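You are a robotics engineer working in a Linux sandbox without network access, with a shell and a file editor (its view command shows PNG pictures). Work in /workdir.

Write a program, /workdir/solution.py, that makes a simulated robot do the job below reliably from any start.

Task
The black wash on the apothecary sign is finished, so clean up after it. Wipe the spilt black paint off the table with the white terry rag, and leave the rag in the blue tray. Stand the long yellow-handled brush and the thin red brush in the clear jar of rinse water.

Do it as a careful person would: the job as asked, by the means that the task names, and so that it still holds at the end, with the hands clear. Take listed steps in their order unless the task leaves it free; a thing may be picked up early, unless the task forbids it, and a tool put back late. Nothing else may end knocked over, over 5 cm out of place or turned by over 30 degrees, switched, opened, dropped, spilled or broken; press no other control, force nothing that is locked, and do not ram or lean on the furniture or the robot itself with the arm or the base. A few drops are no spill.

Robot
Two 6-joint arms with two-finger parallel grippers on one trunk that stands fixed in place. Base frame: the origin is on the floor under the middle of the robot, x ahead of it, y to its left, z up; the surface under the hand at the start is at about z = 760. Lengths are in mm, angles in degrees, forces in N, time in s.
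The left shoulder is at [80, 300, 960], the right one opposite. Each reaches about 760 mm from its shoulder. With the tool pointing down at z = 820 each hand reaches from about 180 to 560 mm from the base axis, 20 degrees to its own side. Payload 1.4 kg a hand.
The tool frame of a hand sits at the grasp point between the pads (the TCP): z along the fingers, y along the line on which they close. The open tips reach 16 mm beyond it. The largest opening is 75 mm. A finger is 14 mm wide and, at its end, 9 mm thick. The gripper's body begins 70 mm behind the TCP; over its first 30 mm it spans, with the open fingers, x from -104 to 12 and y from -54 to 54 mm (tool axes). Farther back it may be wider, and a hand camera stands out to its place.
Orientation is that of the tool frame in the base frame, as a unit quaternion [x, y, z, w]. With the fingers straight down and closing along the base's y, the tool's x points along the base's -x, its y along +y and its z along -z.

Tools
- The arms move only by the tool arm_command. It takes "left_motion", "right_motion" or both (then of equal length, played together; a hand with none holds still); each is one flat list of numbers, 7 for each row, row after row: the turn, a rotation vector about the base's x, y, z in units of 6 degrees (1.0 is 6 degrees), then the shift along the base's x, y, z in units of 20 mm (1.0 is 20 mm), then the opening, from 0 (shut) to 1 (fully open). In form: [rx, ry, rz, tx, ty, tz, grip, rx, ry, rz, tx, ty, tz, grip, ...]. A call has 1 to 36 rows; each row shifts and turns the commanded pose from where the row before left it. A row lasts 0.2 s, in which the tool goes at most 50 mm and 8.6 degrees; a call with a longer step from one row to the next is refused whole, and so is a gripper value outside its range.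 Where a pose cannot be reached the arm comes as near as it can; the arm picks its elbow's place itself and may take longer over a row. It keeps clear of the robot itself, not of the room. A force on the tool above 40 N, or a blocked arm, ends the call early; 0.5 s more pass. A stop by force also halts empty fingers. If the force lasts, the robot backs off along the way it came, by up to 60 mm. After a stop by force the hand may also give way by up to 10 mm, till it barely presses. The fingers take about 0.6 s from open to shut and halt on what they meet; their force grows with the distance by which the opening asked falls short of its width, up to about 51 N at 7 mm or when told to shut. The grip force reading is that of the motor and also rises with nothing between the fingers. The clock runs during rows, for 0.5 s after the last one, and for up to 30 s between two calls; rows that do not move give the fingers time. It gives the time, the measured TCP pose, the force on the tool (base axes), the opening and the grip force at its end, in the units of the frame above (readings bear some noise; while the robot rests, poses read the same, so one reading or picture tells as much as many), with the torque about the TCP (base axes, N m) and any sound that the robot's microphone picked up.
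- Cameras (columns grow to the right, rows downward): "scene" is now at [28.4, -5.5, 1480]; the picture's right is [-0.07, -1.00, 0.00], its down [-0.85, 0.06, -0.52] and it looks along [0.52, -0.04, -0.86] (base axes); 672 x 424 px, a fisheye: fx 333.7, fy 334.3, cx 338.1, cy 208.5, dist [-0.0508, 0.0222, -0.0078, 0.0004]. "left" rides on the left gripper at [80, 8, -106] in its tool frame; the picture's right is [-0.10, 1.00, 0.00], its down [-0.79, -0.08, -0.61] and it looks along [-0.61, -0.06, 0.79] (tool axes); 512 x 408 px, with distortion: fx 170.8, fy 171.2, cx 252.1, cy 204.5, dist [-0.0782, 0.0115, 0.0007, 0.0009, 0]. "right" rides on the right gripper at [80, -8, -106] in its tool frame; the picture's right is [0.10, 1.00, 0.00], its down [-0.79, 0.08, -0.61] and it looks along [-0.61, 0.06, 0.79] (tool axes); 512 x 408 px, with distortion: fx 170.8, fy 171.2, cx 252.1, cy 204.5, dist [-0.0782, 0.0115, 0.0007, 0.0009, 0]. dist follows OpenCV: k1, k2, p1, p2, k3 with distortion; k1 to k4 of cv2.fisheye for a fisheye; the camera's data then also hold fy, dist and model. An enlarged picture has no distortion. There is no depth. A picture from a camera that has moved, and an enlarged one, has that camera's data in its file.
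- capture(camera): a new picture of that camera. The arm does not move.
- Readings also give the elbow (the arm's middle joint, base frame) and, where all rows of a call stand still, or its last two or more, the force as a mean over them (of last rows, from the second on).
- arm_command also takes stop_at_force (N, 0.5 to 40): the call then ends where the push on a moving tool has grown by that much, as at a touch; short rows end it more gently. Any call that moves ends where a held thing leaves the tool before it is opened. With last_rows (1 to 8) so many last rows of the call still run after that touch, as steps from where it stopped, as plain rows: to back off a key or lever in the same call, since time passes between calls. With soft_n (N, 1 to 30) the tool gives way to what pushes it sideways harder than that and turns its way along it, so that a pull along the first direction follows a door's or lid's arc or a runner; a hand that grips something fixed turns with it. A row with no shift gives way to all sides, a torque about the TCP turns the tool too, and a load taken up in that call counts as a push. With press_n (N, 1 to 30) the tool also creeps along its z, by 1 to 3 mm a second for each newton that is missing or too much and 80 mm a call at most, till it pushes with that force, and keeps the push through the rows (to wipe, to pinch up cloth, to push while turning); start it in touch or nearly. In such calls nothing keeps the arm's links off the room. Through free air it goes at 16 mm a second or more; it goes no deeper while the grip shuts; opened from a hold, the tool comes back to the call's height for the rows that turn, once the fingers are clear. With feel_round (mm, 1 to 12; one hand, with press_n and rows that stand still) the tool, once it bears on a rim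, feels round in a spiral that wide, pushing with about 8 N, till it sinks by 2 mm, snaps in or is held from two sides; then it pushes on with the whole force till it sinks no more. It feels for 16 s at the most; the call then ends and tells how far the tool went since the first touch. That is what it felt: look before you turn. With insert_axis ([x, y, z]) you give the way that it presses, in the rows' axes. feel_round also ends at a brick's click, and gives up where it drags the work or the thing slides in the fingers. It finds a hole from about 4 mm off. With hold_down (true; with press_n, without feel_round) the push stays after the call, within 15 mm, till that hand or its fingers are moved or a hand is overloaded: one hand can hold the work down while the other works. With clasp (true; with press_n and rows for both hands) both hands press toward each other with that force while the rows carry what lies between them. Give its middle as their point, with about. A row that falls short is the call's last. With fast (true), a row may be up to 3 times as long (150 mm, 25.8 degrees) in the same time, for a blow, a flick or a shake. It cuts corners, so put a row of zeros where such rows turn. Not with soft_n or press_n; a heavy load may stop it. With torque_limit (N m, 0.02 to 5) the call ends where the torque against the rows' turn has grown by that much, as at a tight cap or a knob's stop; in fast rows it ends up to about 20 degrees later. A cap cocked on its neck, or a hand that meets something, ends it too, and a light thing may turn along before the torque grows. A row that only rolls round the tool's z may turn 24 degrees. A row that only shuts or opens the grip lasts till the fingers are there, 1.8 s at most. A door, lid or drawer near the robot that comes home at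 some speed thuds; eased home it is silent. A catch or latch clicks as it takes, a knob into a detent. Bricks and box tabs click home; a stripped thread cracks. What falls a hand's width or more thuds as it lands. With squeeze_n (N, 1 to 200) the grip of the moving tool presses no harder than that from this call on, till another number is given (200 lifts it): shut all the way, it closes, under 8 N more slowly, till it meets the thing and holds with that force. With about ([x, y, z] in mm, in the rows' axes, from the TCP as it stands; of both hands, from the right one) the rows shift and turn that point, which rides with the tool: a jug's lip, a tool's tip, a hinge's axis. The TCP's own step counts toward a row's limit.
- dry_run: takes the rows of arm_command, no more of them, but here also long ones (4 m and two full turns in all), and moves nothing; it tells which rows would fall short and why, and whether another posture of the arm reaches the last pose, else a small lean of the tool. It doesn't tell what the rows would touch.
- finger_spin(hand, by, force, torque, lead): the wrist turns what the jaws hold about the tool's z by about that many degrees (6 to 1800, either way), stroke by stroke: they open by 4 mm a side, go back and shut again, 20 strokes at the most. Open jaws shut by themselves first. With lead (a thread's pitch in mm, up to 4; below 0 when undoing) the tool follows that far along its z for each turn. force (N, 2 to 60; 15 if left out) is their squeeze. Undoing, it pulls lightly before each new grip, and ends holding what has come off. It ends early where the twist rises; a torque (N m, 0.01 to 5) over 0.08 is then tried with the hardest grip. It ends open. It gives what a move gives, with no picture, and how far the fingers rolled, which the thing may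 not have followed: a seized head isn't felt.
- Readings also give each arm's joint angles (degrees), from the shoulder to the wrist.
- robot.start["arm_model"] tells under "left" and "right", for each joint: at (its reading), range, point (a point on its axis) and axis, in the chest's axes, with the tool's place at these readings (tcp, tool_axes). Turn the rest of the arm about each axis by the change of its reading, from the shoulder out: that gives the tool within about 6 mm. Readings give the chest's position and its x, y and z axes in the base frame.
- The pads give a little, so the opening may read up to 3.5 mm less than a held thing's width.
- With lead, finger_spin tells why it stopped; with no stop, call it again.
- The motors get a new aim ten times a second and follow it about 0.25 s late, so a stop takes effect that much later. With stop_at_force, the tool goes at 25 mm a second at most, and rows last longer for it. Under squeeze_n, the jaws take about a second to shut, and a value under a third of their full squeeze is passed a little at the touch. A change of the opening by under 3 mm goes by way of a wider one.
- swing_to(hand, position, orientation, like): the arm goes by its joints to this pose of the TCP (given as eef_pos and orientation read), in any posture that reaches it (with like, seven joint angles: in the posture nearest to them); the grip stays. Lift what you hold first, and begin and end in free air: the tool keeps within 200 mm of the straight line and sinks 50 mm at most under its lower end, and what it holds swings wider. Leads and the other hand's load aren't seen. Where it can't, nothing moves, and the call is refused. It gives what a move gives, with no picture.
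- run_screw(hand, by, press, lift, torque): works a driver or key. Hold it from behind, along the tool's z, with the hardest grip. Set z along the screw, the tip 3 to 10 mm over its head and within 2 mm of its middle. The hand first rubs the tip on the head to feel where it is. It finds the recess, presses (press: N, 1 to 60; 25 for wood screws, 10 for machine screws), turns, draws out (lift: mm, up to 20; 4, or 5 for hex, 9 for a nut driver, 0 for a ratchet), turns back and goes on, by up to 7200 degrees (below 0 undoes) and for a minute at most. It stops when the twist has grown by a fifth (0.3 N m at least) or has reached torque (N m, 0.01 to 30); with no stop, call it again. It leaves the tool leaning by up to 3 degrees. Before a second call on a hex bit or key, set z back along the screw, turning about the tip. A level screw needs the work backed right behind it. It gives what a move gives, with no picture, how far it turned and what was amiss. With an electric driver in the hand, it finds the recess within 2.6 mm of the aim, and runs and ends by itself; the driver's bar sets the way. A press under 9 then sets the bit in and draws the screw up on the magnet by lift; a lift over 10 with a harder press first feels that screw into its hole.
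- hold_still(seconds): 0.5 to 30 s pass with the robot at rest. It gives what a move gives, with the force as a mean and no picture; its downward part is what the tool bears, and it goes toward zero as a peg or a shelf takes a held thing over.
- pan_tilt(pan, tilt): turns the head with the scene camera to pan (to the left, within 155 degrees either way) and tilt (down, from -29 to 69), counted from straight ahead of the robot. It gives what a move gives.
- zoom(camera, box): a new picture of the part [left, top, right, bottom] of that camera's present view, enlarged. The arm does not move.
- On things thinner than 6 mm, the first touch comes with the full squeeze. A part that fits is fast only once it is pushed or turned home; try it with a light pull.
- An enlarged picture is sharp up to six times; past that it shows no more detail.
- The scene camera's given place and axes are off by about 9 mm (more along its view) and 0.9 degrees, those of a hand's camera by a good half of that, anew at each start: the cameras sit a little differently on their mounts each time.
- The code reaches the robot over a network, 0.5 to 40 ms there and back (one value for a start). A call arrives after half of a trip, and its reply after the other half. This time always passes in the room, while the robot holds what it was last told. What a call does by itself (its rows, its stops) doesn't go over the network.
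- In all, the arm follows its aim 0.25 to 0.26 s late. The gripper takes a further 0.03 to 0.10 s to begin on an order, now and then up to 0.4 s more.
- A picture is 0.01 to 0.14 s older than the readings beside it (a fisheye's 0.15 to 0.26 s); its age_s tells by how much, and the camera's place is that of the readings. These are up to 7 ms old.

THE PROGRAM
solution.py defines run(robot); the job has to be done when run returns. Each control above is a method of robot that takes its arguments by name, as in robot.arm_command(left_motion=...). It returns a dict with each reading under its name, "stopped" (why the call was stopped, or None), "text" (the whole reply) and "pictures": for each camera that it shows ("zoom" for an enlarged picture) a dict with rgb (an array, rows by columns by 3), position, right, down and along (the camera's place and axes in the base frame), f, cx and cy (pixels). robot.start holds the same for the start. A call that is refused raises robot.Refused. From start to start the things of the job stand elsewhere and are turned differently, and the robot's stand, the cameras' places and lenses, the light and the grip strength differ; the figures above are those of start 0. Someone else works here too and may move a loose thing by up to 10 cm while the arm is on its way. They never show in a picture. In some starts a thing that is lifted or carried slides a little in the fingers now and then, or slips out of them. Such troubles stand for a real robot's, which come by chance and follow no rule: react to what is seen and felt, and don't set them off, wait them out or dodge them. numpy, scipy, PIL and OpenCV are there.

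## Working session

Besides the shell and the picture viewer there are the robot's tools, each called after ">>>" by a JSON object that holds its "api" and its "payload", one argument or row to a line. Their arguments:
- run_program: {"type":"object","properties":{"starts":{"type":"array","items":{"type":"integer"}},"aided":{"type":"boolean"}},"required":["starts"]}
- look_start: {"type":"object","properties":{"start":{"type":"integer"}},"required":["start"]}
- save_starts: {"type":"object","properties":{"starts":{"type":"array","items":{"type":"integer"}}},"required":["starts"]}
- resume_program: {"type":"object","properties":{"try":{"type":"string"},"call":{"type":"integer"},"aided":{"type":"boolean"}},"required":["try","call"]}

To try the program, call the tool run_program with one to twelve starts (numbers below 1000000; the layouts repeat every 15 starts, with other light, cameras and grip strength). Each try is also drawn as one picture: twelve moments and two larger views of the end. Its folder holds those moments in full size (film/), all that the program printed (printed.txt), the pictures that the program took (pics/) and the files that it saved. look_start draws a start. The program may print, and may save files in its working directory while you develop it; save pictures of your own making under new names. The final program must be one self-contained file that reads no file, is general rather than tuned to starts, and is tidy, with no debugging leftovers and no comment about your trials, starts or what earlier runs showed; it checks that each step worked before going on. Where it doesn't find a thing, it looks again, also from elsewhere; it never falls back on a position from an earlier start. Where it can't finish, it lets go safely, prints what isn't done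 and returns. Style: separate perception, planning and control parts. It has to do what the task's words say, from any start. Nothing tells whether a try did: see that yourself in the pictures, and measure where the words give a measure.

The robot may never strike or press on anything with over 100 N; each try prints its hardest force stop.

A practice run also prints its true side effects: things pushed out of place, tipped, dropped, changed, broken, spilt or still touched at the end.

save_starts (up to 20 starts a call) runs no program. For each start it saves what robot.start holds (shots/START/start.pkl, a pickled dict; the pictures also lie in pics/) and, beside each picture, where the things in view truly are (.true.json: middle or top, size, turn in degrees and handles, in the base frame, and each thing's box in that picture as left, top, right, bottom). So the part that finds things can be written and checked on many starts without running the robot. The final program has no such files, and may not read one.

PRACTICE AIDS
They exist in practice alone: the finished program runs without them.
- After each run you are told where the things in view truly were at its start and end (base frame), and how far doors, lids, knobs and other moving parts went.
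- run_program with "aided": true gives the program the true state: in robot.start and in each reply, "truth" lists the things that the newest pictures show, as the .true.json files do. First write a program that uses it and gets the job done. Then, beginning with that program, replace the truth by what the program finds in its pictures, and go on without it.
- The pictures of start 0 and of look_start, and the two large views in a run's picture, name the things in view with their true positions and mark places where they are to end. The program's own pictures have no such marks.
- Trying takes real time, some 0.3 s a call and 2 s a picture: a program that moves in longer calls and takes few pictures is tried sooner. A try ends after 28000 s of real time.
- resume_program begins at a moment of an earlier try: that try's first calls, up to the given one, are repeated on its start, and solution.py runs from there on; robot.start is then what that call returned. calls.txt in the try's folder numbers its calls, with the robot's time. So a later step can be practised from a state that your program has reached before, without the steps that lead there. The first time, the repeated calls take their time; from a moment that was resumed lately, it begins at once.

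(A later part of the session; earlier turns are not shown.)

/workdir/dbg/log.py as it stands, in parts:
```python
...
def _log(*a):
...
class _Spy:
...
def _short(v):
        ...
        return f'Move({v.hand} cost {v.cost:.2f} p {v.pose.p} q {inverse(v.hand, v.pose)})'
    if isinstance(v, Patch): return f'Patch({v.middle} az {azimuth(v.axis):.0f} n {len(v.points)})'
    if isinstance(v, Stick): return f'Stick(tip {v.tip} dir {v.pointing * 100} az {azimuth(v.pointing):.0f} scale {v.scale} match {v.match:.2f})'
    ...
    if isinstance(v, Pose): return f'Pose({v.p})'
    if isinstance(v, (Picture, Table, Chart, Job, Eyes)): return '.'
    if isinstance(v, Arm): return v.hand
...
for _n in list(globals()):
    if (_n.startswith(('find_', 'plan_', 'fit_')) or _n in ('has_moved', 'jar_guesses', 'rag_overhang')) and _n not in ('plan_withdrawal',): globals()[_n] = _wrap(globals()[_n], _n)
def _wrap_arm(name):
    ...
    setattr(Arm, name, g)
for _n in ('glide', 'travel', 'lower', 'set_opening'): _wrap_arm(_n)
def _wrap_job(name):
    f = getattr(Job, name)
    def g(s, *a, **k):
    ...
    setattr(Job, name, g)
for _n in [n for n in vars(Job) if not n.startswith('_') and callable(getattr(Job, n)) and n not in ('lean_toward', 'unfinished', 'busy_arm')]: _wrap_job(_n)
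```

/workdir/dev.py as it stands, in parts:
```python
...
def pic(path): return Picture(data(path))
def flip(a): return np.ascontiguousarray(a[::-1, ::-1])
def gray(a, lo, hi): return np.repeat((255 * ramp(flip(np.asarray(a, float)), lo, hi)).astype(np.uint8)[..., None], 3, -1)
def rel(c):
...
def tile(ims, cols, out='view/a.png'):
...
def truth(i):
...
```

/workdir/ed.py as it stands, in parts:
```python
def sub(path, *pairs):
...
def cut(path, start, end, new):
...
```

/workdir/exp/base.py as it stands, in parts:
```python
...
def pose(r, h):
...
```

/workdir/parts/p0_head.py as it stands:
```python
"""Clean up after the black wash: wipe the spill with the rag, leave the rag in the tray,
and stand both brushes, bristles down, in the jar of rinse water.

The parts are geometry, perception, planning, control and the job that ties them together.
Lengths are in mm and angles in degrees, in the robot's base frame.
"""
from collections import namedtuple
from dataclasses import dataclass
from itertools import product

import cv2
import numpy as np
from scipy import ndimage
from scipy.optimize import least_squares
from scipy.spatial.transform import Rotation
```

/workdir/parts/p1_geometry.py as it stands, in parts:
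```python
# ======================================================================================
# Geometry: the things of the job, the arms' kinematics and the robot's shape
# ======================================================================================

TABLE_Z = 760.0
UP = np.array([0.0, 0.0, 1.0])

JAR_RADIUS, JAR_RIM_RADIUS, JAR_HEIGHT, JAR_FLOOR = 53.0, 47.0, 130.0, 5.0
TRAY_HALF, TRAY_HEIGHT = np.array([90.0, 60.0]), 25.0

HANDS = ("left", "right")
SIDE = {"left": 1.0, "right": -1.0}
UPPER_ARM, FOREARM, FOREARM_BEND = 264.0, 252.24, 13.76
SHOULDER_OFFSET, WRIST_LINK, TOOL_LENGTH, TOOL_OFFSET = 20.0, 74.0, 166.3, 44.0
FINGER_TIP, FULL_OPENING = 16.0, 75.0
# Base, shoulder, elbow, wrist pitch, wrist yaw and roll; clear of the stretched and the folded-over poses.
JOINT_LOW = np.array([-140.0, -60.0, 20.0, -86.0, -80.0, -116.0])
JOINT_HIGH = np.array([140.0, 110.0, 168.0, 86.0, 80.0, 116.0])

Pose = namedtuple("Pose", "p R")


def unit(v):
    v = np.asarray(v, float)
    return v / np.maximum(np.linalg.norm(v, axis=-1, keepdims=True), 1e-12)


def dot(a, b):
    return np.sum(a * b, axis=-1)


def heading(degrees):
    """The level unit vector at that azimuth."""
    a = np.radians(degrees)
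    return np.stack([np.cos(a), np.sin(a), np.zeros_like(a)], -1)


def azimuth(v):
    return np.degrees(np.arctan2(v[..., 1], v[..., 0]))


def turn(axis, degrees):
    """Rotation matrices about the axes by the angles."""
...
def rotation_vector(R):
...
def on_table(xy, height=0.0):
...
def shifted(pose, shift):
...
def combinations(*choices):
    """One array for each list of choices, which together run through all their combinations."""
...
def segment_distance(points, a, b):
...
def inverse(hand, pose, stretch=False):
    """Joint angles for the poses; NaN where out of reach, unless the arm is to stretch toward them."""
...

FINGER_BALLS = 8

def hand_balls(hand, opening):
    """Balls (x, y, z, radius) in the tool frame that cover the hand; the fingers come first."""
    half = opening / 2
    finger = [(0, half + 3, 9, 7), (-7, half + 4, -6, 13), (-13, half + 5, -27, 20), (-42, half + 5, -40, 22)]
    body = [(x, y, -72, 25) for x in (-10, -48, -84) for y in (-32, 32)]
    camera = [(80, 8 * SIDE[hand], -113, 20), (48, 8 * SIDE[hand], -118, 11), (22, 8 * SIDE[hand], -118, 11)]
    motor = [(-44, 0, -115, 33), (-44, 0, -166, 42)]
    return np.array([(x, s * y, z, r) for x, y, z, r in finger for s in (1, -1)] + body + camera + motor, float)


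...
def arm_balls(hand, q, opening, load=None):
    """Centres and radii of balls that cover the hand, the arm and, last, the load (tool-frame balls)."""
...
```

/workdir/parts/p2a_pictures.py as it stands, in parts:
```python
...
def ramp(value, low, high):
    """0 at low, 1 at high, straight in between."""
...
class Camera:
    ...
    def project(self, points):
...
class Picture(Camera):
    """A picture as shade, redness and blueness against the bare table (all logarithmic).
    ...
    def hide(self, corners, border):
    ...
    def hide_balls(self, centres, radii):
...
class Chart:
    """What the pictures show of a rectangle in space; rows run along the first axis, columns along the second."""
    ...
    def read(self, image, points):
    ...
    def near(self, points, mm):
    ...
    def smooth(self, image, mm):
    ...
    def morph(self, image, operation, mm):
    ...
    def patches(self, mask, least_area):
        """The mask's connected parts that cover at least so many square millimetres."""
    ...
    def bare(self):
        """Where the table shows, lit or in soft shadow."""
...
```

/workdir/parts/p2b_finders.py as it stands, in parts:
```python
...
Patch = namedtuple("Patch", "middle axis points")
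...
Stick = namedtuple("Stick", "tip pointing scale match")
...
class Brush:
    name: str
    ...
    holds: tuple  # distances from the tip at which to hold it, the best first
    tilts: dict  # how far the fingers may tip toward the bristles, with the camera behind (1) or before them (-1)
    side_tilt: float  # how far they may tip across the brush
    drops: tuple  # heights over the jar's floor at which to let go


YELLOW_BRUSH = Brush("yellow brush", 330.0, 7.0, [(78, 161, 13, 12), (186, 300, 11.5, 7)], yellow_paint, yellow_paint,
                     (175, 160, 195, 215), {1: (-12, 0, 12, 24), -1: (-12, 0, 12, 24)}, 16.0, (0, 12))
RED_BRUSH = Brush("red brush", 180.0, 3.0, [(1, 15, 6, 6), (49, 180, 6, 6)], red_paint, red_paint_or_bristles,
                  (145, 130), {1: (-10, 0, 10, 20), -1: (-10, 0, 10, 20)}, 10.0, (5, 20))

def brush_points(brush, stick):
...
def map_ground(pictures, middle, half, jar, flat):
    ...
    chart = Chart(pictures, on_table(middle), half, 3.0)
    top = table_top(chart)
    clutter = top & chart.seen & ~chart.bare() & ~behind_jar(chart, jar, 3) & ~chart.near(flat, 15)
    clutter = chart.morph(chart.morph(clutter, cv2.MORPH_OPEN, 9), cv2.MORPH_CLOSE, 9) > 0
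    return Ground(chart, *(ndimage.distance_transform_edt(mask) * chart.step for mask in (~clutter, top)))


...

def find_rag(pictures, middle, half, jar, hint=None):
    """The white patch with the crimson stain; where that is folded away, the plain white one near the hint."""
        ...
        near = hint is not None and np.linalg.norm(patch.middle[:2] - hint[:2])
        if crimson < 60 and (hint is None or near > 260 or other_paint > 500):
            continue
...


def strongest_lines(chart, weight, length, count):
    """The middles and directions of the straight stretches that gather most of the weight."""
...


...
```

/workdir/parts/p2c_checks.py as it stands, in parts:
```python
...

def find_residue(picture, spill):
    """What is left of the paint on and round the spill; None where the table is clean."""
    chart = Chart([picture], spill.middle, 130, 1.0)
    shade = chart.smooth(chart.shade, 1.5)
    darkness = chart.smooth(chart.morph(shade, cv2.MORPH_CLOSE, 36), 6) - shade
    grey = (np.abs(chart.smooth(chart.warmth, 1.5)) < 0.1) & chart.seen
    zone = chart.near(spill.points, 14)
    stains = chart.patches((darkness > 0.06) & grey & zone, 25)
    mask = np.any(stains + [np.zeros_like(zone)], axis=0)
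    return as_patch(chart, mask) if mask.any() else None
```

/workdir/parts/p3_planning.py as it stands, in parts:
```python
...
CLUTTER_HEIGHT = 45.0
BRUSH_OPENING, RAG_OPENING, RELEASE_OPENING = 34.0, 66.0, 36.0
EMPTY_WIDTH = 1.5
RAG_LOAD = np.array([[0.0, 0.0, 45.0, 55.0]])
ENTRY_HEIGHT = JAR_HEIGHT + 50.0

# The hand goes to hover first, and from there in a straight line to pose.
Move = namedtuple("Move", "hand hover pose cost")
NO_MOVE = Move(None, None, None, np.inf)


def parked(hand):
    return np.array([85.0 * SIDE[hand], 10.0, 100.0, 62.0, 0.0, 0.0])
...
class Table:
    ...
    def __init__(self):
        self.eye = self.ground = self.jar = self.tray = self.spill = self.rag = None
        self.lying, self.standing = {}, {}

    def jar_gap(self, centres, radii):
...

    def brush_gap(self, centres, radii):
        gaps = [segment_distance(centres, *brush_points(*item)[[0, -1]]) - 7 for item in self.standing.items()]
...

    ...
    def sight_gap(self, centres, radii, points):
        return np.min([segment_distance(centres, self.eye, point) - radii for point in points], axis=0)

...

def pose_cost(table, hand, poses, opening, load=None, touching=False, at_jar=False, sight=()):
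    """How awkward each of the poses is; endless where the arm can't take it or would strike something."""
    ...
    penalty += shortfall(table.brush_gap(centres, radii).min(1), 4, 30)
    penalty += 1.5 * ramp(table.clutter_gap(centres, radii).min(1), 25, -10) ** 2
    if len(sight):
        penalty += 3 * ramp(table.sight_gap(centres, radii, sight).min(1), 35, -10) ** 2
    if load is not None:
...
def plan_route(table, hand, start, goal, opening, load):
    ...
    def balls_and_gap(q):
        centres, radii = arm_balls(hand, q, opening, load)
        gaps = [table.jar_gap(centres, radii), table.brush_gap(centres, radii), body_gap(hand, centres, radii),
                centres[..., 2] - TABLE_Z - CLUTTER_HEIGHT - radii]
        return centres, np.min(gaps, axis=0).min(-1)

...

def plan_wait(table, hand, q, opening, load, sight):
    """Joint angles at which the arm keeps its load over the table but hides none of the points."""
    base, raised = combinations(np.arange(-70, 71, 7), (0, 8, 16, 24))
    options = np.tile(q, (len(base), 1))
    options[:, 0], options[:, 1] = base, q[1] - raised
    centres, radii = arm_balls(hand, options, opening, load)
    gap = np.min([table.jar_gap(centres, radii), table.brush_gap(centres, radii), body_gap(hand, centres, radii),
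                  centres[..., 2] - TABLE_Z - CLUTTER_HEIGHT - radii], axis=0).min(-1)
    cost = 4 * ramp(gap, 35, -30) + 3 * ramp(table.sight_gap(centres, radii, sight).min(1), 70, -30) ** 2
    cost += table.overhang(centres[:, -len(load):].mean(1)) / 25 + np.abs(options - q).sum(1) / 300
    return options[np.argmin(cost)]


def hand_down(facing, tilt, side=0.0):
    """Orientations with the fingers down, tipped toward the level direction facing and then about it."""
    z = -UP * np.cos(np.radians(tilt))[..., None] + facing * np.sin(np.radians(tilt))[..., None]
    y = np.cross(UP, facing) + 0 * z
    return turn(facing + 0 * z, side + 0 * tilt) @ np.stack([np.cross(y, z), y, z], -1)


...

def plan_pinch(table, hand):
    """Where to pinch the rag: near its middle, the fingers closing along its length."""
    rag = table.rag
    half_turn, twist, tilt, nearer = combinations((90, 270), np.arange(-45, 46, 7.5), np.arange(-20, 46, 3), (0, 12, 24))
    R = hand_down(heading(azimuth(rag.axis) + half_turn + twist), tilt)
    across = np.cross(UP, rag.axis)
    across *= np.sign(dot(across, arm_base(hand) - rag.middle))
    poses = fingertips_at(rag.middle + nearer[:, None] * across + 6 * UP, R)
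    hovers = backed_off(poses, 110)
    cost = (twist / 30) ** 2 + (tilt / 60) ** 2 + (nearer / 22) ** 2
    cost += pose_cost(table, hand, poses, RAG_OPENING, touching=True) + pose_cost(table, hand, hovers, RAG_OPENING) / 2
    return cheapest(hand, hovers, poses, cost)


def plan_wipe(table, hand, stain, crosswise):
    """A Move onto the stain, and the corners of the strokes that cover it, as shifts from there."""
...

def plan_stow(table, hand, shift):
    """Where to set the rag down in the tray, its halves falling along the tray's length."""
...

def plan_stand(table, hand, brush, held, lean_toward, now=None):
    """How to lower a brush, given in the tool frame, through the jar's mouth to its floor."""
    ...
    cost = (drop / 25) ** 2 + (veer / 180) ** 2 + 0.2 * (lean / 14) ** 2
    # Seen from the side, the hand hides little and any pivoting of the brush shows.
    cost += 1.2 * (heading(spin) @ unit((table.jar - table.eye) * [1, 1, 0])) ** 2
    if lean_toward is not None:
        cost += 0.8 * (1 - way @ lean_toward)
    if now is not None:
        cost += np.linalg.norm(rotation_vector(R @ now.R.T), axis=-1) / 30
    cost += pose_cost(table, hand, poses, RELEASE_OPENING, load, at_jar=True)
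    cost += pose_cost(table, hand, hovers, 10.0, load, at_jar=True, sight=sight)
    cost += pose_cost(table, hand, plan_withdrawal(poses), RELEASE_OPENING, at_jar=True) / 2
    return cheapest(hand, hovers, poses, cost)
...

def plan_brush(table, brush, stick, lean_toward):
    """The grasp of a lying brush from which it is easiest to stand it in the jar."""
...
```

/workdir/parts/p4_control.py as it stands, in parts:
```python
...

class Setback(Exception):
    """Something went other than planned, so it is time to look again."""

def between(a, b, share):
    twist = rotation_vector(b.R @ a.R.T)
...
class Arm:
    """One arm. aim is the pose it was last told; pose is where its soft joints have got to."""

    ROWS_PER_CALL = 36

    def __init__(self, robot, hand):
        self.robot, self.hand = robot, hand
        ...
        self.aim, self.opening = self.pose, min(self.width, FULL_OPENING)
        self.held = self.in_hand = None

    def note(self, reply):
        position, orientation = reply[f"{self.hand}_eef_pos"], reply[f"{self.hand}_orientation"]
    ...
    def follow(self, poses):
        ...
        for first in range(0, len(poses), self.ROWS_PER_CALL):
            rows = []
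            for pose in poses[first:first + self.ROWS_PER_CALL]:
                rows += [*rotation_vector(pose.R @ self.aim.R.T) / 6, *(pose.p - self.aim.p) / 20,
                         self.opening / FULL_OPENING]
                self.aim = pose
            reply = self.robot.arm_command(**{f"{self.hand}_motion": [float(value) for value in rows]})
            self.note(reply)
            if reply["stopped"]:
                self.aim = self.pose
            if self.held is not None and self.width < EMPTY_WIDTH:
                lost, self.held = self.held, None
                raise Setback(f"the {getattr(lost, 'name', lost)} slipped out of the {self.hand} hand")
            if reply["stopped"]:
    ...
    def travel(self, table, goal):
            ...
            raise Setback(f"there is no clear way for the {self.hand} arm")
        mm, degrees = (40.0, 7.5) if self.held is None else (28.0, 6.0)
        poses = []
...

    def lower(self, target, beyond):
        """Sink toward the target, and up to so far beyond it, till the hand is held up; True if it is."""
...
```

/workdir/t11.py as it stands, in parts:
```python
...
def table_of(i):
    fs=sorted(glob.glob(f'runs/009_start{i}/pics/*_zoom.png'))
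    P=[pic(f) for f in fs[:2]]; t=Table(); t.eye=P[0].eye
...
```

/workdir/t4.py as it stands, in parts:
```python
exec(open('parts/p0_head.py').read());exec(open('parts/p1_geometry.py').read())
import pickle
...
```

```bash
cd /workdir && ls shots; python - <<'E'
from dev import *
for i in range(15):
    try: T=truth(i)
    except Exception as e: print(i,'-'); continue
    print(i, ' | '.join(f"{n.split()[0]} {T[n]['centre'][:2]} {T[n].get('yaw','')}" for n in ('flat paint brush','detail brush','water jar','sorting tray','terry rag') if n in T))
E
python mont.py view/a.png 4 480 $(for i in 0 1 2 3 4 5 6 7 8 9 11 12 13 14; do echo shots/$i/pics/000_scene.png; done)
```

```text
0
1
11
12
13
14
18
2
3
33
4
5
6
7
8
9
0 flat [538.0, -296.0] 63.0 | detail [387.0, 251.0] -78.0 | water [353.0, -240.0] -42.0 | sorting [278.0, -61.0] -166.0 | terry [607.0, 130.0] 
1 flat [588.0, -296.0] 63.0 | detail [362.0, 163.0] 148.0 | water [436.0, -308.0] -92.0 | sorting [346.0, -37.0] 103.0 | terry [657.0, 130.0] 
2 flat [538.0, -296.0] 63.0 | detail [333.0, 161.0] -46.0 | water [430.0, -210.0] -90.0 | sorting [290.0, -84.0] 89.0 | terry [607.0, 130.0] 
3 flat [661.0, 171.0] 108.0 | detail [238.0, 433.0] -126.0 | water [559.0, 41.0] -38.0 | sorting [330.0, 125.0] 125.0 | terry [408.0, 521.0] 
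4 flat [538.0, -196.0] 63.0 | detail [305.0, 203.0] 88.0 | water [372.0, -231.0] 63.0 | sorting [293.0, -51.0] -26.0 | terry [607.0, 230.0] 
5 flat [588.0, -346.0] 63.0 | detail [485.0, 285.0] -154.0 | water [390.0, -244.0] -4.0 | sorting [334.0, -65.0] -10.0 | terry [657.0, 80.0] 
6 flat [538.0, -296.0] 63.0 | detail [303.0, 241.0] 50.0 | water [430.0, -210.0] -90.0 | sorting [250.0, -188.0] -91.0 | terry [607.0, 130.0] 
7 flat [588.0, -346.0] 63.0 | detail [495.0, 200.0] 98.0 | water [371.0, -266.0] 7.0 | sorting [326.0, -97.0] 179.0 | terry [657.0, 80.0] 
8 flat [588.0, -346.0] 63.0 | detail [479.0, 218.0] 138.0 | water [480.0, -260.0] -90.0 | sorting [334.0, -43.0] -5.0 | terry [657.0, 80.0] 
9 flat [538.0, -296.0] 63.0 | detail [291.0, 155.0] 151.0 | water [430.0, -210.0] -90.0 | sorting [266.0, -242.0] 95.0 | terry [607.0, 130.0] 
10 -
11 flat [588.0, -296.0] 63.0 | detail [464.0, 224.0] -97.0 | water [480.0, -210.0] -90.0 | sorting [332.0, -135.0] 88.0 | terry [657.0, 130.0] 
12 flat [588.0, -346.0] 63.0 | detail [470.0, 277.0] 17.0 | water [480.0, -260.0] -90.0 | sorting [340.0, -160.0] -90.0 | terry [657.0, 80.0] 
13 flat [588.0, -396.0] 63.0 | detail [426.0, 15.0] -157.0 | water [480.0, -310.0] -90.0 | sorting [323.0, -186.0] 90.0 | terry [657.0, 30.0] 
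14 flat [588.0, -346.0] 63.0 | detail [472.0, 192.0] 74.0 | water [480.0, -260.0] -90.0 | sorting [325.0, -87.0] 57.0 | terry [657.0, 80.0] 
```

View /workdir/view/a.png

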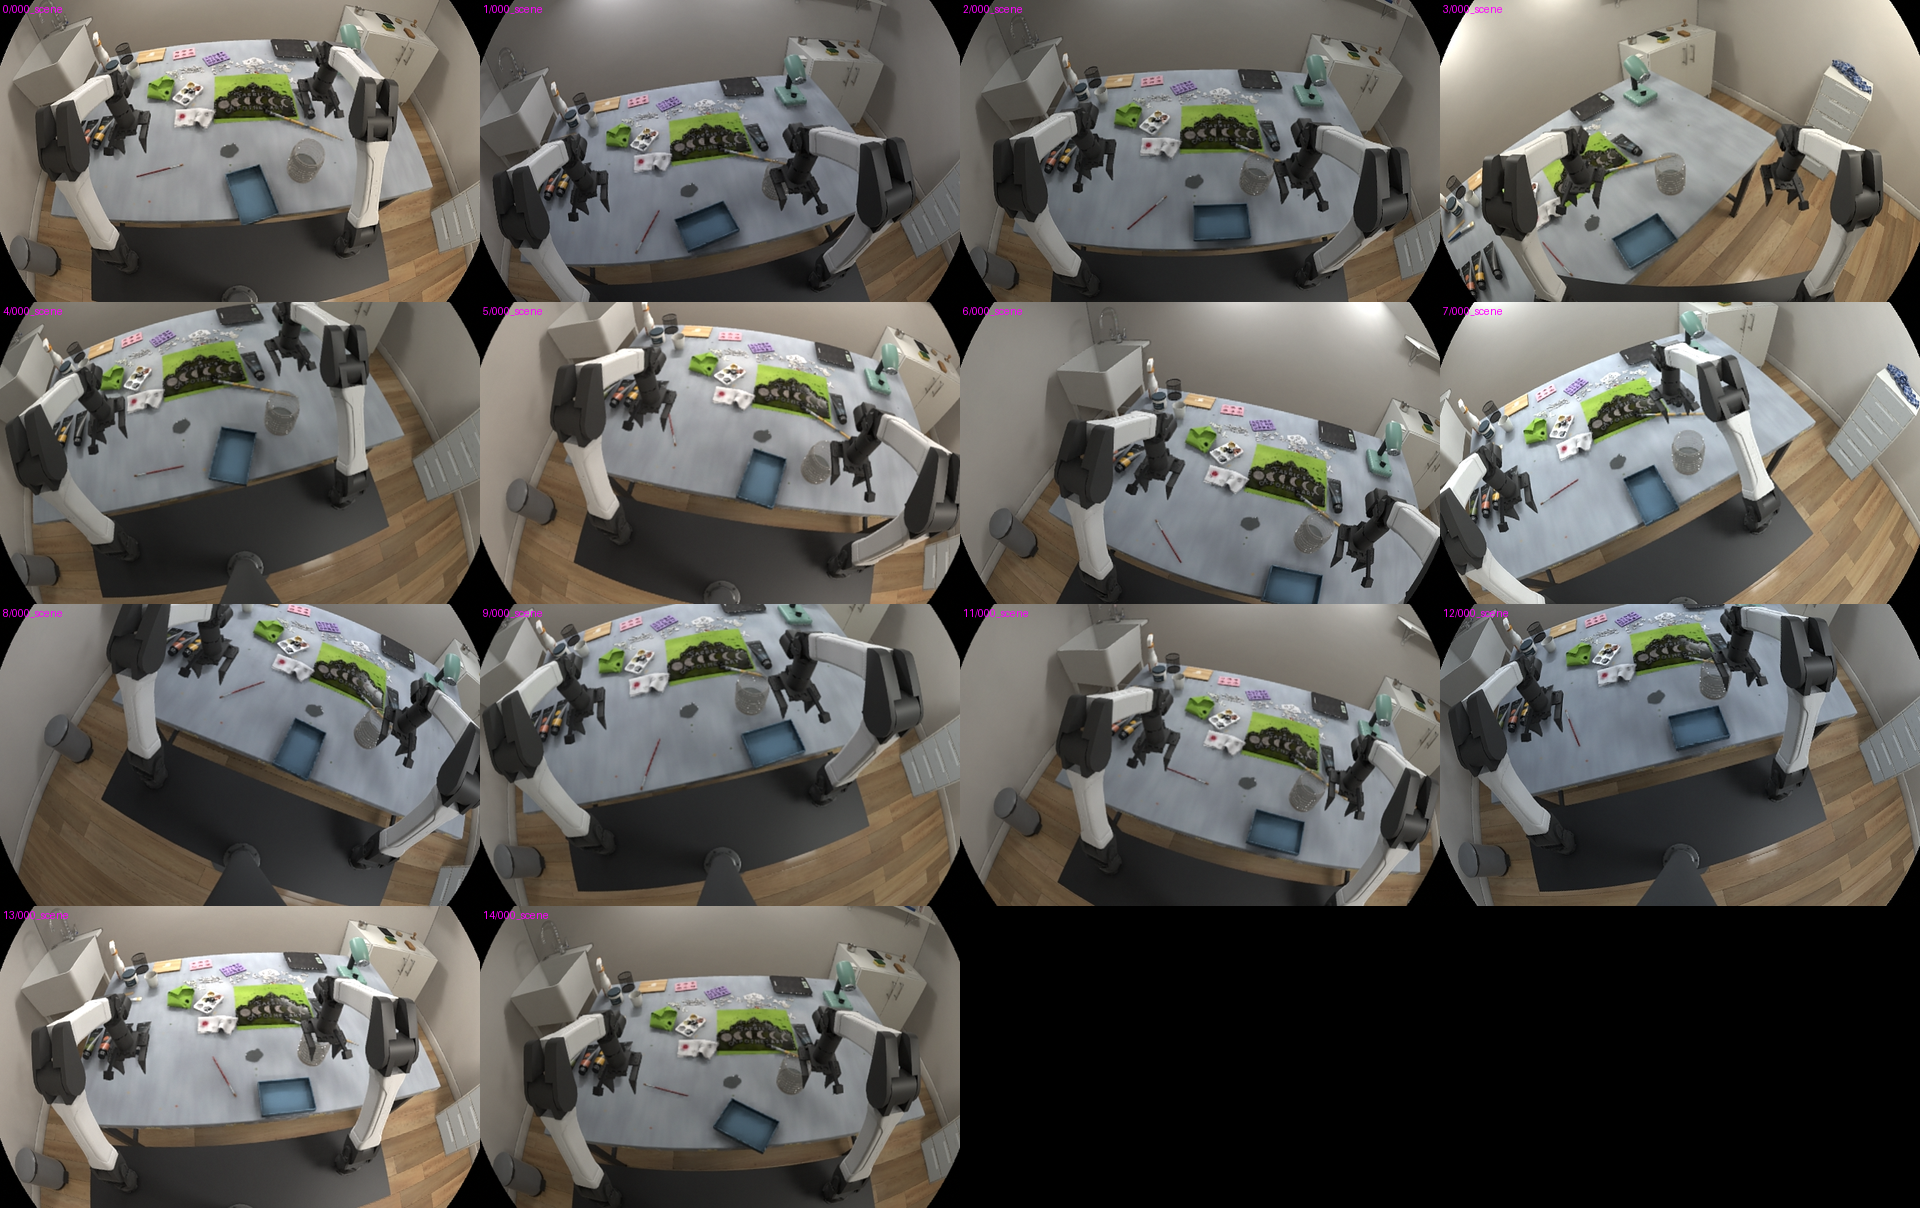

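```bash
cd /workdir && cat > t13.py <<'E'
exec(open('dev.py').read())
M,H=[470,20],[350,680]
P=[pic(f'runs/011_start13/pics/{n}_zoom.png') for n in ('007','008')]
sp=find_spill(P,M,H,None)
ims=[]
for p in (P[1],pic('runs/011_start13/pics/038_zoom.png'),pic('runs/011_start13/pics/062_zoom.png')):
    c=Chart([p],sp.middle,130,1.0)
    sh=c.smooth(c.shade,1.5); d=c.smooth(c.morph(sh,cv2.MORPH_CLOSE,36),6)-sh
    z=c.near(sp.points,1); ring=c.near(sp.points,14)&~c.near(sp.points,5)
    print('in %.3f ring %.3f max %.3f'%(d[z].mean(),d[ring].mean(),d[z].max()), find_residue(p,sp) is not None)
    ims+= [cv2.resize(x,None,fx=1.5,fy=1.5) for x in (gray(sh,-.15,.1),gray(d,0,.1))]
tile(ims,2)
import inspect
src=open('parts/p2b_finders.py').read()
a=src.index('def find_rag'); b=src.index('def strongest_lines')
exec(src[a:b].replace("        if crimson < 60 and","        print('   ',patch.middle,'area',mask.sum()*area,'white %.2f'%np.mean(white[mask]),'crimson',crimson,'other',other_paint)\n        if crimson < 60 and"))
for i in (1,2,3,4,5,6,7,8,9,11,12,13):
    fs=sorted(glob.glob(f'runs/009_start{i}/pics/*_zoom.png')); print(i); find_rag([pic(f) for f in fs[:2]],M,H,None)
print('stowed'); find_rag([pic(f'runs/011_start13/pics/{n}_zoom.png') for n in ('061','062')],M,H,None)
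E
python t13.py
```

```text
in 0.605 ring 0.011 max 0.654 True
in 0.020 ring 0.011 max 0.033 False
in 0.005 ring 0.007 max 0.024 False
1
    [643.1 130.3 770. ] area 12105.0 white 0.92 crimson 436.5 other 0.0
    [743.5 172.7 770. ] area 5260.5 white 0.91 crimson 0.0 other 0.0
2
    [611.4 138.7 770. ] area 12512.25 white 0.92 crimson 450.0 other 0.0
    [715.5 182.  770. ] area 5602.5 white 0.90 crimson 0.0 other 90.0
3
    [394.8 519.9 770. ] area 12825.0 white 0.92 crimson 459.0 other 0.0
    [470.8 635.9 770. ] area 12573.0 white 0.64 crimson 0.0 other 1806.75
    [563.6 663.5 770. ] area 6761.25 white 0.90 crimson 0.0 other 580.5
    [ 787.4 -635.8  770. ] area 3471.75 white 0.99 crimson 0.0 other 0.0
    [792.  550.6 770. ] area 4727.25 white 0.93 crimson 0.0 other 0.0
4
    [605.9 224.2 770. ] area 12735.0 white 0.93 crimson 396.0 other 0.0
    [756.8 238.9 770. ] area 18859.5 white 0.73 crimson 0.0 other 1343.25
5
    [665.7  84.  770. ] area 12901.5 white 0.93 crimson 409.5 other 0.0
    [770.9 127.9 770. ] area 5942.25 white 0.90 crimson 0.0 other 0.0
6
    [615.4 133.  770. ] area 13428.0 white 0.92 crimson 477.0 other 0.0
    [722.7 178.2 770. ] area 5998.5 white 0.90 crimson 0.0 other 29.25
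7
    [134.3 646.6 770. ] area 3537.0 white 1.00 crimson 0.0 other 0.0
    [658.3  84.2 770. ] area 12611.25 white 0.94 crimson 418.5 other 0.0
    [760.5 127.9 770. ] area 5613.75 white 0.92 crimson 0.0 other 0.0
8
    [ 134.3 -568.2  770. ] area 6007.5 white 1.00 crimson 0.0 other 0.0
    [135.3 633.4 770. ] area 4695.75 white 1.00 crimson 0.0 other 0.0
    [680.5  87.  770. ] area 13144.5 white 0.93 crimson 443.25 other 0.0
    [784.6 131.5 770. ] area 5800.5 white 0.92 crimson 0.0 other 0.0
9
    [616.9 138.2 770. ] area 13502.25 white 0.93 crimson 418.5 other 0.0
    [723.6 183.2 770. ] area 6131.25 white 0.93 crimson 0.0 other 11.25
11
    [647.5 135.4 770. ] area 12359.25 white 0.93 crimson 391.5 other 0.0
    [746.9 177.4 770. ] area 5595.75 white 0.93 crimson 0.0 other 0.0
12
    [134.9 641.1 770. ] area 4045.5 white 1.00 crimson 0.0 other 0.0
    [667.2  86.6 770. ] area 12404.25 white 0.92 crimson 459.0 other 0.0
    [768.5 131.2 770. ] area 5474.25 white 0.90 crimson 0.0 other 18.0
13
    [650.   40.7 770. ] area 11805.75 white 0.94 crimson 400.5 other 0.0
    [751.9  85.5 770. ] area 5467.5 white 0.87 crimson 0.0 other 15.75
stowed
    [ 342.8 -160.   770. ] area 5053.5 white 0.82 crimson 398.25 other 0.0
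    [751.8  86.1 770. ] area 5294.25 white 0.89 crimson 0.0 other 18.0
```

View /workdir/view/a.png

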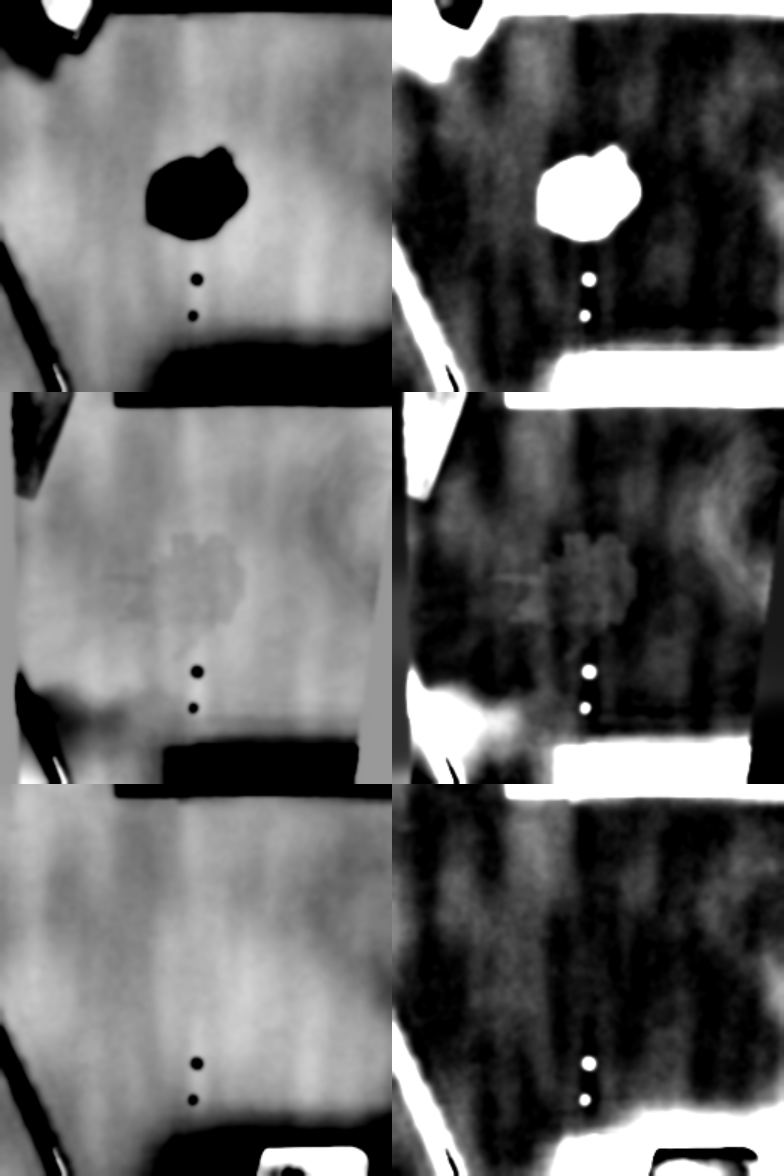

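```bash
cd /workdir && cat > t14.py <<'E'
__name__='x'
exec(open('t11.py').read())
import dataclasses
t=table_of(3); im=rel(t.ground.chart); r=flip(t.ground.room); im[r==0]=im[r==0]//2+np.array([120,0,0],np.uint8)
fs=sorted(glob.glob(f'runs/009_start3/pics/*_zoom.png')); c=Chart([pic(f) for f in fs[:2]],on_table((560,180)),(250,330),0.8)
tile([rel(c),cv2.resize(im,None,fx=1.8,fy=1.8)],1)
b=YELLOW_BRUSH; st=t.lying[b]; print(st)
for side in (16,24,30):
  bb=dataclasses.replace(b,side_tilt=side)
  for hand in HANDS:
    for hold in (100,115,130,145,160,175,195,215,240,270):
        res=[(plan_grasp(t,hand,bb,st,hold,f,ti),f,ti) for f in (1,-1) for ti in (-36,-24,-12,0,12,24,36)]
        m,f,ti=min(res,key=lambda x:x[0].cost)
        if np.isfinite(m.cost):
            s=plan_stand(t,hand,b,in_tool_frame(st,m.pose),None)
            print(side,hand,hold,f,ti,'%.2f'%m.cost,inverse(hand,m.pose),'side %.0f'%np.degrees(np.arcsin(m.pose.R[2,1])),'stand %.2f'%s.cost)
E
python t14.py
```

```text
Stick(tip=array([601.3, 321.7, 767. ]), pointing=array([-0.3,  1. , -0. ]), scale=0.98, match=np.float64(0.9749209213130475))
16 left 100 -1 -36 1.99 [ -1.5  71.4  41.6  50.6 -32.7  68.2] side 4 stand inf
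16 left 115 -1 -36 1.99 [ -3.   73.2  37.9  51.5 -32.3  66.5] side 4 stand inf
16 left 130 -1 -36 2.03 [ -4.4  75.7  33.1  53.  -31.8  64.9] side 4 stand inf
16 left 145 -1 -36 2.22 [ -6.3  70.6  44.1  42.7 -29.8  63.4] side 8 stand inf
16 left 160 -1 -36 1.78 [ -7.8  73.   39.4  44.2 -29.2  61.9] side 8 stand inf
16 left 175 -1 -36 2.05 [ -9.2  76.1  33.1  46.7 -28.6  60.4] side 8 stand inf
16 left 195 1 -24 3.60 [  -6.7   78.5   33.1   51.2  -18.8 -114.6] side -8 stand inf
24 left 100 -1 -24 1.87 [ -5.2  74.9  31.9  58.3 -20.   66.7] side 6 stand inf
24 left 115 -1 -36 1.98 [ -3.2  69.8  45.2  45.9 -31.6  66.6] side 6 stand inf
24 left 130 -1 -36 1.98 [ -4.7  71.7  41.5  46.8 -31.1  64.9] side 6 stand inf
24 left 145 -1 -36 1.97 [ -6.1  74.   36.8  48.3 -30.6  63.3] side 6 stand inf
24 left 160 -1 -36 1.65 [ -7.5  77.3  30.4  50.8 -30.1  61.8] side 6 stand inf
24 left 175 -1 -36 2.27 [ -9.7  69.6  47.2  35.7 -26.8  60.8] side 12 stand inf
24 left 195 1 -24 4.08 [  -7.1   72.4   46.4   40.5  -17.2 -114.5] side -12 stand inf
30 left 100 -1 -24 1.79 [ -5.4  71.5  39.1  53.2 -19.4  66.6] side 8 stand inf
30 left 115 -1 -24 1.83 [ -6.9  74.5  33.1  55.7 -19.   65.2] side 8 stand inf
30 left 130 -1 -36 1.96 [ -4.8  69.3  46.4  42.9 -30.5  65. ] side 8 stand inf
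30 left 145 -1 -36 1.94 [ -6.3  71.4  42.5  44.  -30.   63.4] side 8 stand inf
30 left 160 -1 -36 1.50 [ -7.7  73.9  37.5  45.7 -29.4  61.9] side 8 stand inf
30 left 175 -1 -36 1.83 [ -9.1  77.4  30.5  48.4 -28.9  60.4] side 8 stand inf
30 left 195 1 -24 3.28 [  -6.7   79.7   30.7   53.   -19.  -114.6] side -8 stand inf
```

View /workdir/view/a.png

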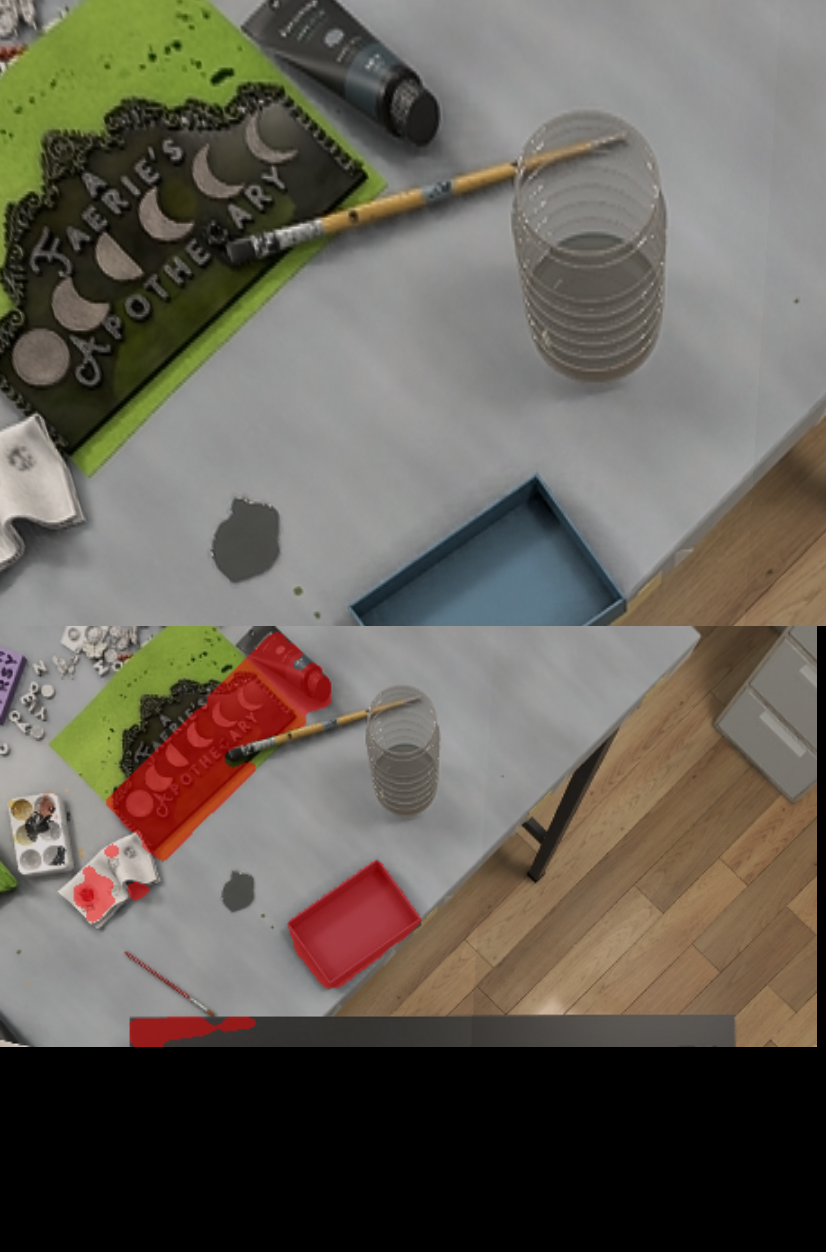

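```bash
cd /workdir && cp -r parts parts_v1 && python - <<'E'
from ed import *
sub('p0_head.py',("from collections import namedtuple\nfrom dataclasses import dataclass\n","from collections import Counter, namedtuple\nfrom dataclasses import dataclass\nfrom functools import partial\n"))
sub('p1_geometry.py',("FINGER_BALLS = 8","FINGER_BALLS = 11"),
 ('''cover the hand; the fingers come first."""''','''cover the hand; the fingers and their gap come first."""'''),
 ("    body = [(x, y, -72, 25)","    gap = [(0, y, 9, 7) for y in (-half / 2, 0, half / 2)]\n    body = [(x, y, -72, 25)"),
 ("    return np.array([(x, s * y, z, r) for x, y, z, r in finger for s in (1, -1)] + body + camera + motor, float)",
  "    fingers = [(x, side * y, z, r) for x, y, z, r in finger for side in (1, -1)]\n    return np.array(fingers + gap + body + camera + motor, float)"))
sub('p2b_finders.py',
 ("    tilts: dict  # how far the fingers may tip toward the bristles, with the camera behind (1) or before them (-1)\n","    tilts: tuple  # how far the fingers may tip toward the bristles\n"),
 ("    drops: tuple  # heights over the jar's floor at which to let go\n","    drops: tuple  # heights over the jar's floor at which to let go\n    release: float  # the opening that lets it go there\n\n    def __str__(self):\n        return self.name\n"),
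 ("(175, 160, 195, 215), {1: (-12, 0, 12, 24), -1: (-12, 0, 12, 24)}, 16.0, (0, 12))","(175, 160, 195, 215, 135), (-36, -24, -12, 0, 12, 24, 36), 16.0, (0, 12), 34.0)"),
 ("(145, 130), {1: (-10, 0, 10, 20), -1: (-10, 0, 10, 20)}, 10.0, (5, 20))","(145, 130, 100), (-30, -20, -10, 0, 10, 20, 30), 10.0, (5, 20), 22.0)"),
 ("    clutter = top & chart.seen & ~chart.bare() & ~behind_jar(chart, jar, 3) & ~chart.near(flat, 15)","    clutter = ~chart.bare() & ~behind_jar(chart, jar, 3) & ~chart.near(flat, 15)"),
 ("    top = table_top(chart)\n    clutter","    clutter"),
 ("for mask in (~clutter, top)))","for mask in (~clutter, table_top(chart))))"))
cut('p2b_finders.py','def find_rag','def strongest_lines','''def white_cloth(chart, jar):
    """Where the chart is as light and warm as the rag, and where it is as red as the rag's stain."""
    shade, red, blue = (chart.smooth(c, 1.5) for c in (chart.shade, chart.red, chart.blue))
    warmth = red - blue
    white = (shade + 1.5 * warmth > 0.13) | ((warmth > 0.045) & (shade > -0.35) & ~behind_jar(chart, jar, 4))
    white &= (np.abs(warmth - 0.06) < 0.1) & (red > -0.02) & chart.seen
    return white, chart.morph(chart.seen & (red > 0.12) & (blue > -0.02), cv2.MORPH_OPEN, 6) > 0


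def find_rag(pictures, middle, half, jar, left_at=None, first_ground=None):
    """The white patch with the crimson stain.

    Where the stain is folded away, a plain patch will do that lies near where the hand left the rag, on
    ground that was free at first.
    """
    chart = Chart(pictures, on_table(middle, 10), half, 1.5)
    white, stain = white_cloth(chart, jar)
    crimson = stain & (chart.smooth(chart.red, 1.5) > 0.4) & (chart.smooth(chart.blue, 1.5) > 0.02)
    solid = ndimage.binary_fill_holes(chart.morph(white | stain, cv2.MORPH_CLOSE, 2) > 0)
    best, least = None, 220.0
    for core in chart.patches(ndimage.distance_transform_edt(solid) * chart.step > 17, 100):
        mask = solid & (ndimage.distance_transform_edt(~core) * chart.step < 24)
        if not 2000 < mask.sum() * chart.step ** 2 < 26000 or np.mean(white[mask]) < 0.5:
            continue
        patch, doubt = as_patch(chart, mask), np.inf
        if np.sum(mask & crimson) * chart.step ** 2 > 60:
            doubt = -np.sum(mask & crimson)
        elif left_at is not None and np.mean(first_ground.chart.read(first_ground.room, patch.points) > 0) > 0.4:
            doubt = np.linalg.norm(patch.middle[:2] - left_at[:2])
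        if doubt < least:
            best, least = patch._replace(middle=on_table(patch.middle)), doubt
    return best


def beyond_walls(tray, points):
    """How far the points lie outside the tray's walls, seen from above; below zero inside."""
    axes = np.array([tray.axis, np.cross(UP, tray.axis)])
    return (np.abs((points - tray.middle) @ axes.T) - TRAY_HALF).max(-1)


def find_rag_at_tray(pictures, tray, jar):
    """The patch that hides the tray's blue, with any white cloth that hangs out from it."""
    chart = Chart(pictures, tray.middle + 20 * UP, 230, 1.5)
    beyond = beyond_walls(tray, chart.points)
    covered = chart.seen & (beyond < -4) & (chart.smooth(chart.warmth, 1.5) > -0.08) & ~behind_jar(chart, jar, 4)
    cloth = chart.morph(covered | np.any(white_cloth(chart, jar), axis=0), cv2.MORPH_CLOSE, 3)
    for mask in chart.patches(chart.morph(cloth, cv2.MORPH_OPEN, 8) > 0, 2000):
        if np.sum(mask & covered) * chart.step ** 2 > 1200:
            patch = as_patch(chart, mask)
            return patch._replace(middle=on_table(patch.middle))
    return None


''')
cut('p2c_checks.py','def find_residue',None,'''def find_residue(picture, spill):
    """The parts on and round the spill that aren't seen to be clean table; None if there are none."""
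    chart = Chart([picture], spill.middle, 130, 1.0)
    shade = chart.smooth(chart.shade, 1.5)
    darkness = chart.smooth(chart.morph(shade, cv2.MORPH_CLOSE, 36), 6) - shade
    grey = (np.abs(chart.smooth(chart.warmth, 1.5)) < 0.1) & chart.seen
    smears = (darkness > 0.06) & grey & chart.near(spill.points, 14)
    stains = chart.patches(smears | (~chart.bare() & chart.near(spill.points, 2)), 25)
    return as_patch(chart, np.any(stains, axis=0)) if stains else None


def is_in_tray(rag, tray):
    return rag is not None and tray is not None and np.mean(beyond_walls(tray, rag.points) < 6) > 0.88


''')

sub('p3_planning.py',
 ("BRUSH_OPENING, RAG_OPENING, RELEASE_OPENING = 34.0, 66.0, 36.0\nEMPTY_WIDTH = 1.5\n","BRUSH_OPENING, RAG_OPENING, RAG_RELEASE = 34.0, 66.0, 48.0\n"),
 ("ENTRY_HEIGHT = JAR_HEIGHT + 50.0\n","ENTRY_HEIGHT = JAR_HEIGHT + 50.0\n# What laying a brush down and taking it anew costs over the poses that it needs, and a cost not worth trying.\nRELAY_COST, HOPELESS = 1.5, 25.0\n"),
 ("NO_MOVE = Move(None, None, None, np.inf)\n","NO_MOVE = Move(None, None, None, np.inf)\n# Ways for a brush to lie on the table, and the cost of getting it from there into the jar.\nPlaces = namedtuple(\"Places\", \"tips pointing cost\")\n"),
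 ('''        self.eye = self.ground = self.jar = self.tray = self.spill = self.rag = None
        self.lying, self.standing = {}, {}
''','''        self.eye = self.ground = self.spill = None
        self.forget()

    def forget(self):
        """Drop what is known of the things that can move."""
        self.jar = self.tray = self.rag = None
        self.lying, self.standing = {}, {}

    def knows(self, thing):
        if isinstance(thing, Brush):
            return thing in self.lying or thing in self.standing
        return getattr(self, thing) is not None
'''),
 ('''    def brush_gap(self''','''    def tray_gap(self, centres, radii):
        if self.tray is None:
            return np.full(centres.shape[:-1], np.inf)
        above = np.maximum(centres[..., 2] - TABLE_Z - TRAY_HEIGHT, 0)
        return np.hypot(beyond_walls(self.tray, centres), above) - radii

    def brush_gap(self'''),
 ('''        return np.min([segment_distance(centres, self.eye, point) - radii for point in points], axis=0)''',
  '''        """For each of the points, how far the balls are from hiding it."""
        return np.array([(segment_distance(centres, self.eye, point) - radii).min(-1) for point in points])'''),
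 ("    penalty += 1.5 * ramp(table.clutter_gap","    penalty += shortfall(table.tray_gap(centres, radii).min(1), 0, 14)\n    penalty += 1.5 * ramp(table.clutter_gap"),
 ("ramp(table.sight_gap(centres, radii, sight).min(1), 35, -10) ** 2","ramp(table.sight_gap(centres, radii, sight).min(0), 35, -10) ** 2"),
 ('''        gaps = [table.jar_gap(centres, radii), table.brush_gap(centres, radii), body_gap(hand, centres, radii),
                centres[..., 2] - TABLE_Z - CLUTTER_HEIGHT - radii]
        return centres, np.min(gaps, axis=0).min(-1)''','''        return centres, free_air(table, hand, centres, radii)'''),
 ('''def pose_cost(''','''def free_air(table, hand, centres, radii):
    """The least distance of the balls from anything that they could strike on their way."""
    gaps = [table.jar_gap(centres, radii), table.brush_gap(centres, radii), body_gap(hand, centres, radii),
            centres[..., 2] - TABLE_Z - CLUTTER_HEIGHT - radii]
    return np.min(gaps, axis=0).min(-1)


def pose_cost('''))
cut('p3_planning.py','def plan_wait','def hand_down','''def plan_wait(table, hand, q, opening, load, sight):
    """Joint angles at which the arm keeps its load over the table but hides few of the points."""
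    base, raised = combinations(np.arange(-70, 71, 7), (0, 8, 16, 24))
    options = np.tile(q, (len(base), 1))
    options[:, 0], options[:, 1] = base, np.maximum(q[1] - raised, JOINT_LOW[1] + 4)
    centres, radii = arm_balls(hand, options, opening, load)
    cost = 8 * ramp(free_air(table, hand, centres, radii), 35, -30)
    cost += 6 * np.mean(ramp(table.sight_gap(centres, radii, sight), 80, -10) ** 2, axis=0)
    cost += table.overhang(centres[:, -len(load):].mean(1)) / 25 + np.abs(options - q).sum(1) / 300
    return options[np.argmin(cost)]


def plan_lookouts(table, hand):
    """Joint angles at which the hand's camera looks down on the table from free air."""
    options = np.array([[base, 0.0, 92.0, 80.0, 0.0, 0.0] for base in SIDE[hand] * np.array([20, -35])])
    return options[free_air(table, hand, *arm_balls(hand, options, FULL_OPENING)) > 30]


''')
cut('p3_planning.py','def plan_pinch','def plan_wipe','''def plan_pinch(table, hand):
    """Where to pinch the rag: near its middle, the fingers closing along its length."""
    rag = table.rag
    half_turn, twist, tilt, along, across = combinations(
        (90, 270), np.arange(-45, 46, 7.5), np.arange(-20, 46, 3), (-25, 0, 25), np.arange(-24, 25, 12))
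    R = hand_down(heading(azimuth(rag.axis) + half_turn + twist), tilt)
    offset = along[:, None] * rag.axis + across[:, None] * np.cross(UP, rag.axis)
    poses = fingertips_at(rag.middle + offset + 6 * UP, R)
    hovers = backed_off(poses, 110)
    cost = (twist / 30) ** 2 + (tilt / 60) ** 2 + (along / 14) ** 2 + (across / 22) ** 2
    cost += pose_cost(table, hand, poses, RAG_OPENING, touching=True) + pose_cost(table, hand, hovers, RAG_OPENING) / 2
    return cheapest(hand, hovers, poses, cost)


''')
cut('p3_planning.py','def plan_stow','def plan_stand','''def plan_stow(table, hand, middle):
    """Where to set the rag, its middle given in the tool frame, in the tray; its halves fall along the tray."""
    half_turn, twist, tilt = combinations((90, 270), np.arange(-90, 90, 7.5), np.arange(-20, 46, 3))
    R = hand_down(heading(azimuth(table.tray.axis) + half_turn + twist), tilt)
    poses = fingertips_at(table.tray.middle - (R @ (middle - FINGER_TIP * UP)) * [1, 1, 0] + 32 * UP, R)
    hovers = shifted(poses, 100 * UP)
    cost = 1.5 * np.sin(np.radians(twist)) ** 2 + (tilt / 40) ** 2
    cost += pose_cost(table, hand, poses, RAG_RELEASE, touching=True) + pose_cost(table, hand, hovers, 10.0, RAG_LOAD)
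    return cheapest(hand, hovers, poses, cost)


def grasp_poses(tips, pointing, hold, flip, tilt, side):
    """Poses astride lying brushes, so far from their tips, with the fingertips on the table.

    The fingers are tipped toward the bristles by tilt and across the brush by side. The hand's camera is over
    the handle's end where flip is 1, and over the bristles where it is -1.
    """
    R = hand_down(flip * pointing, flip * tilt + 0 * side, side)
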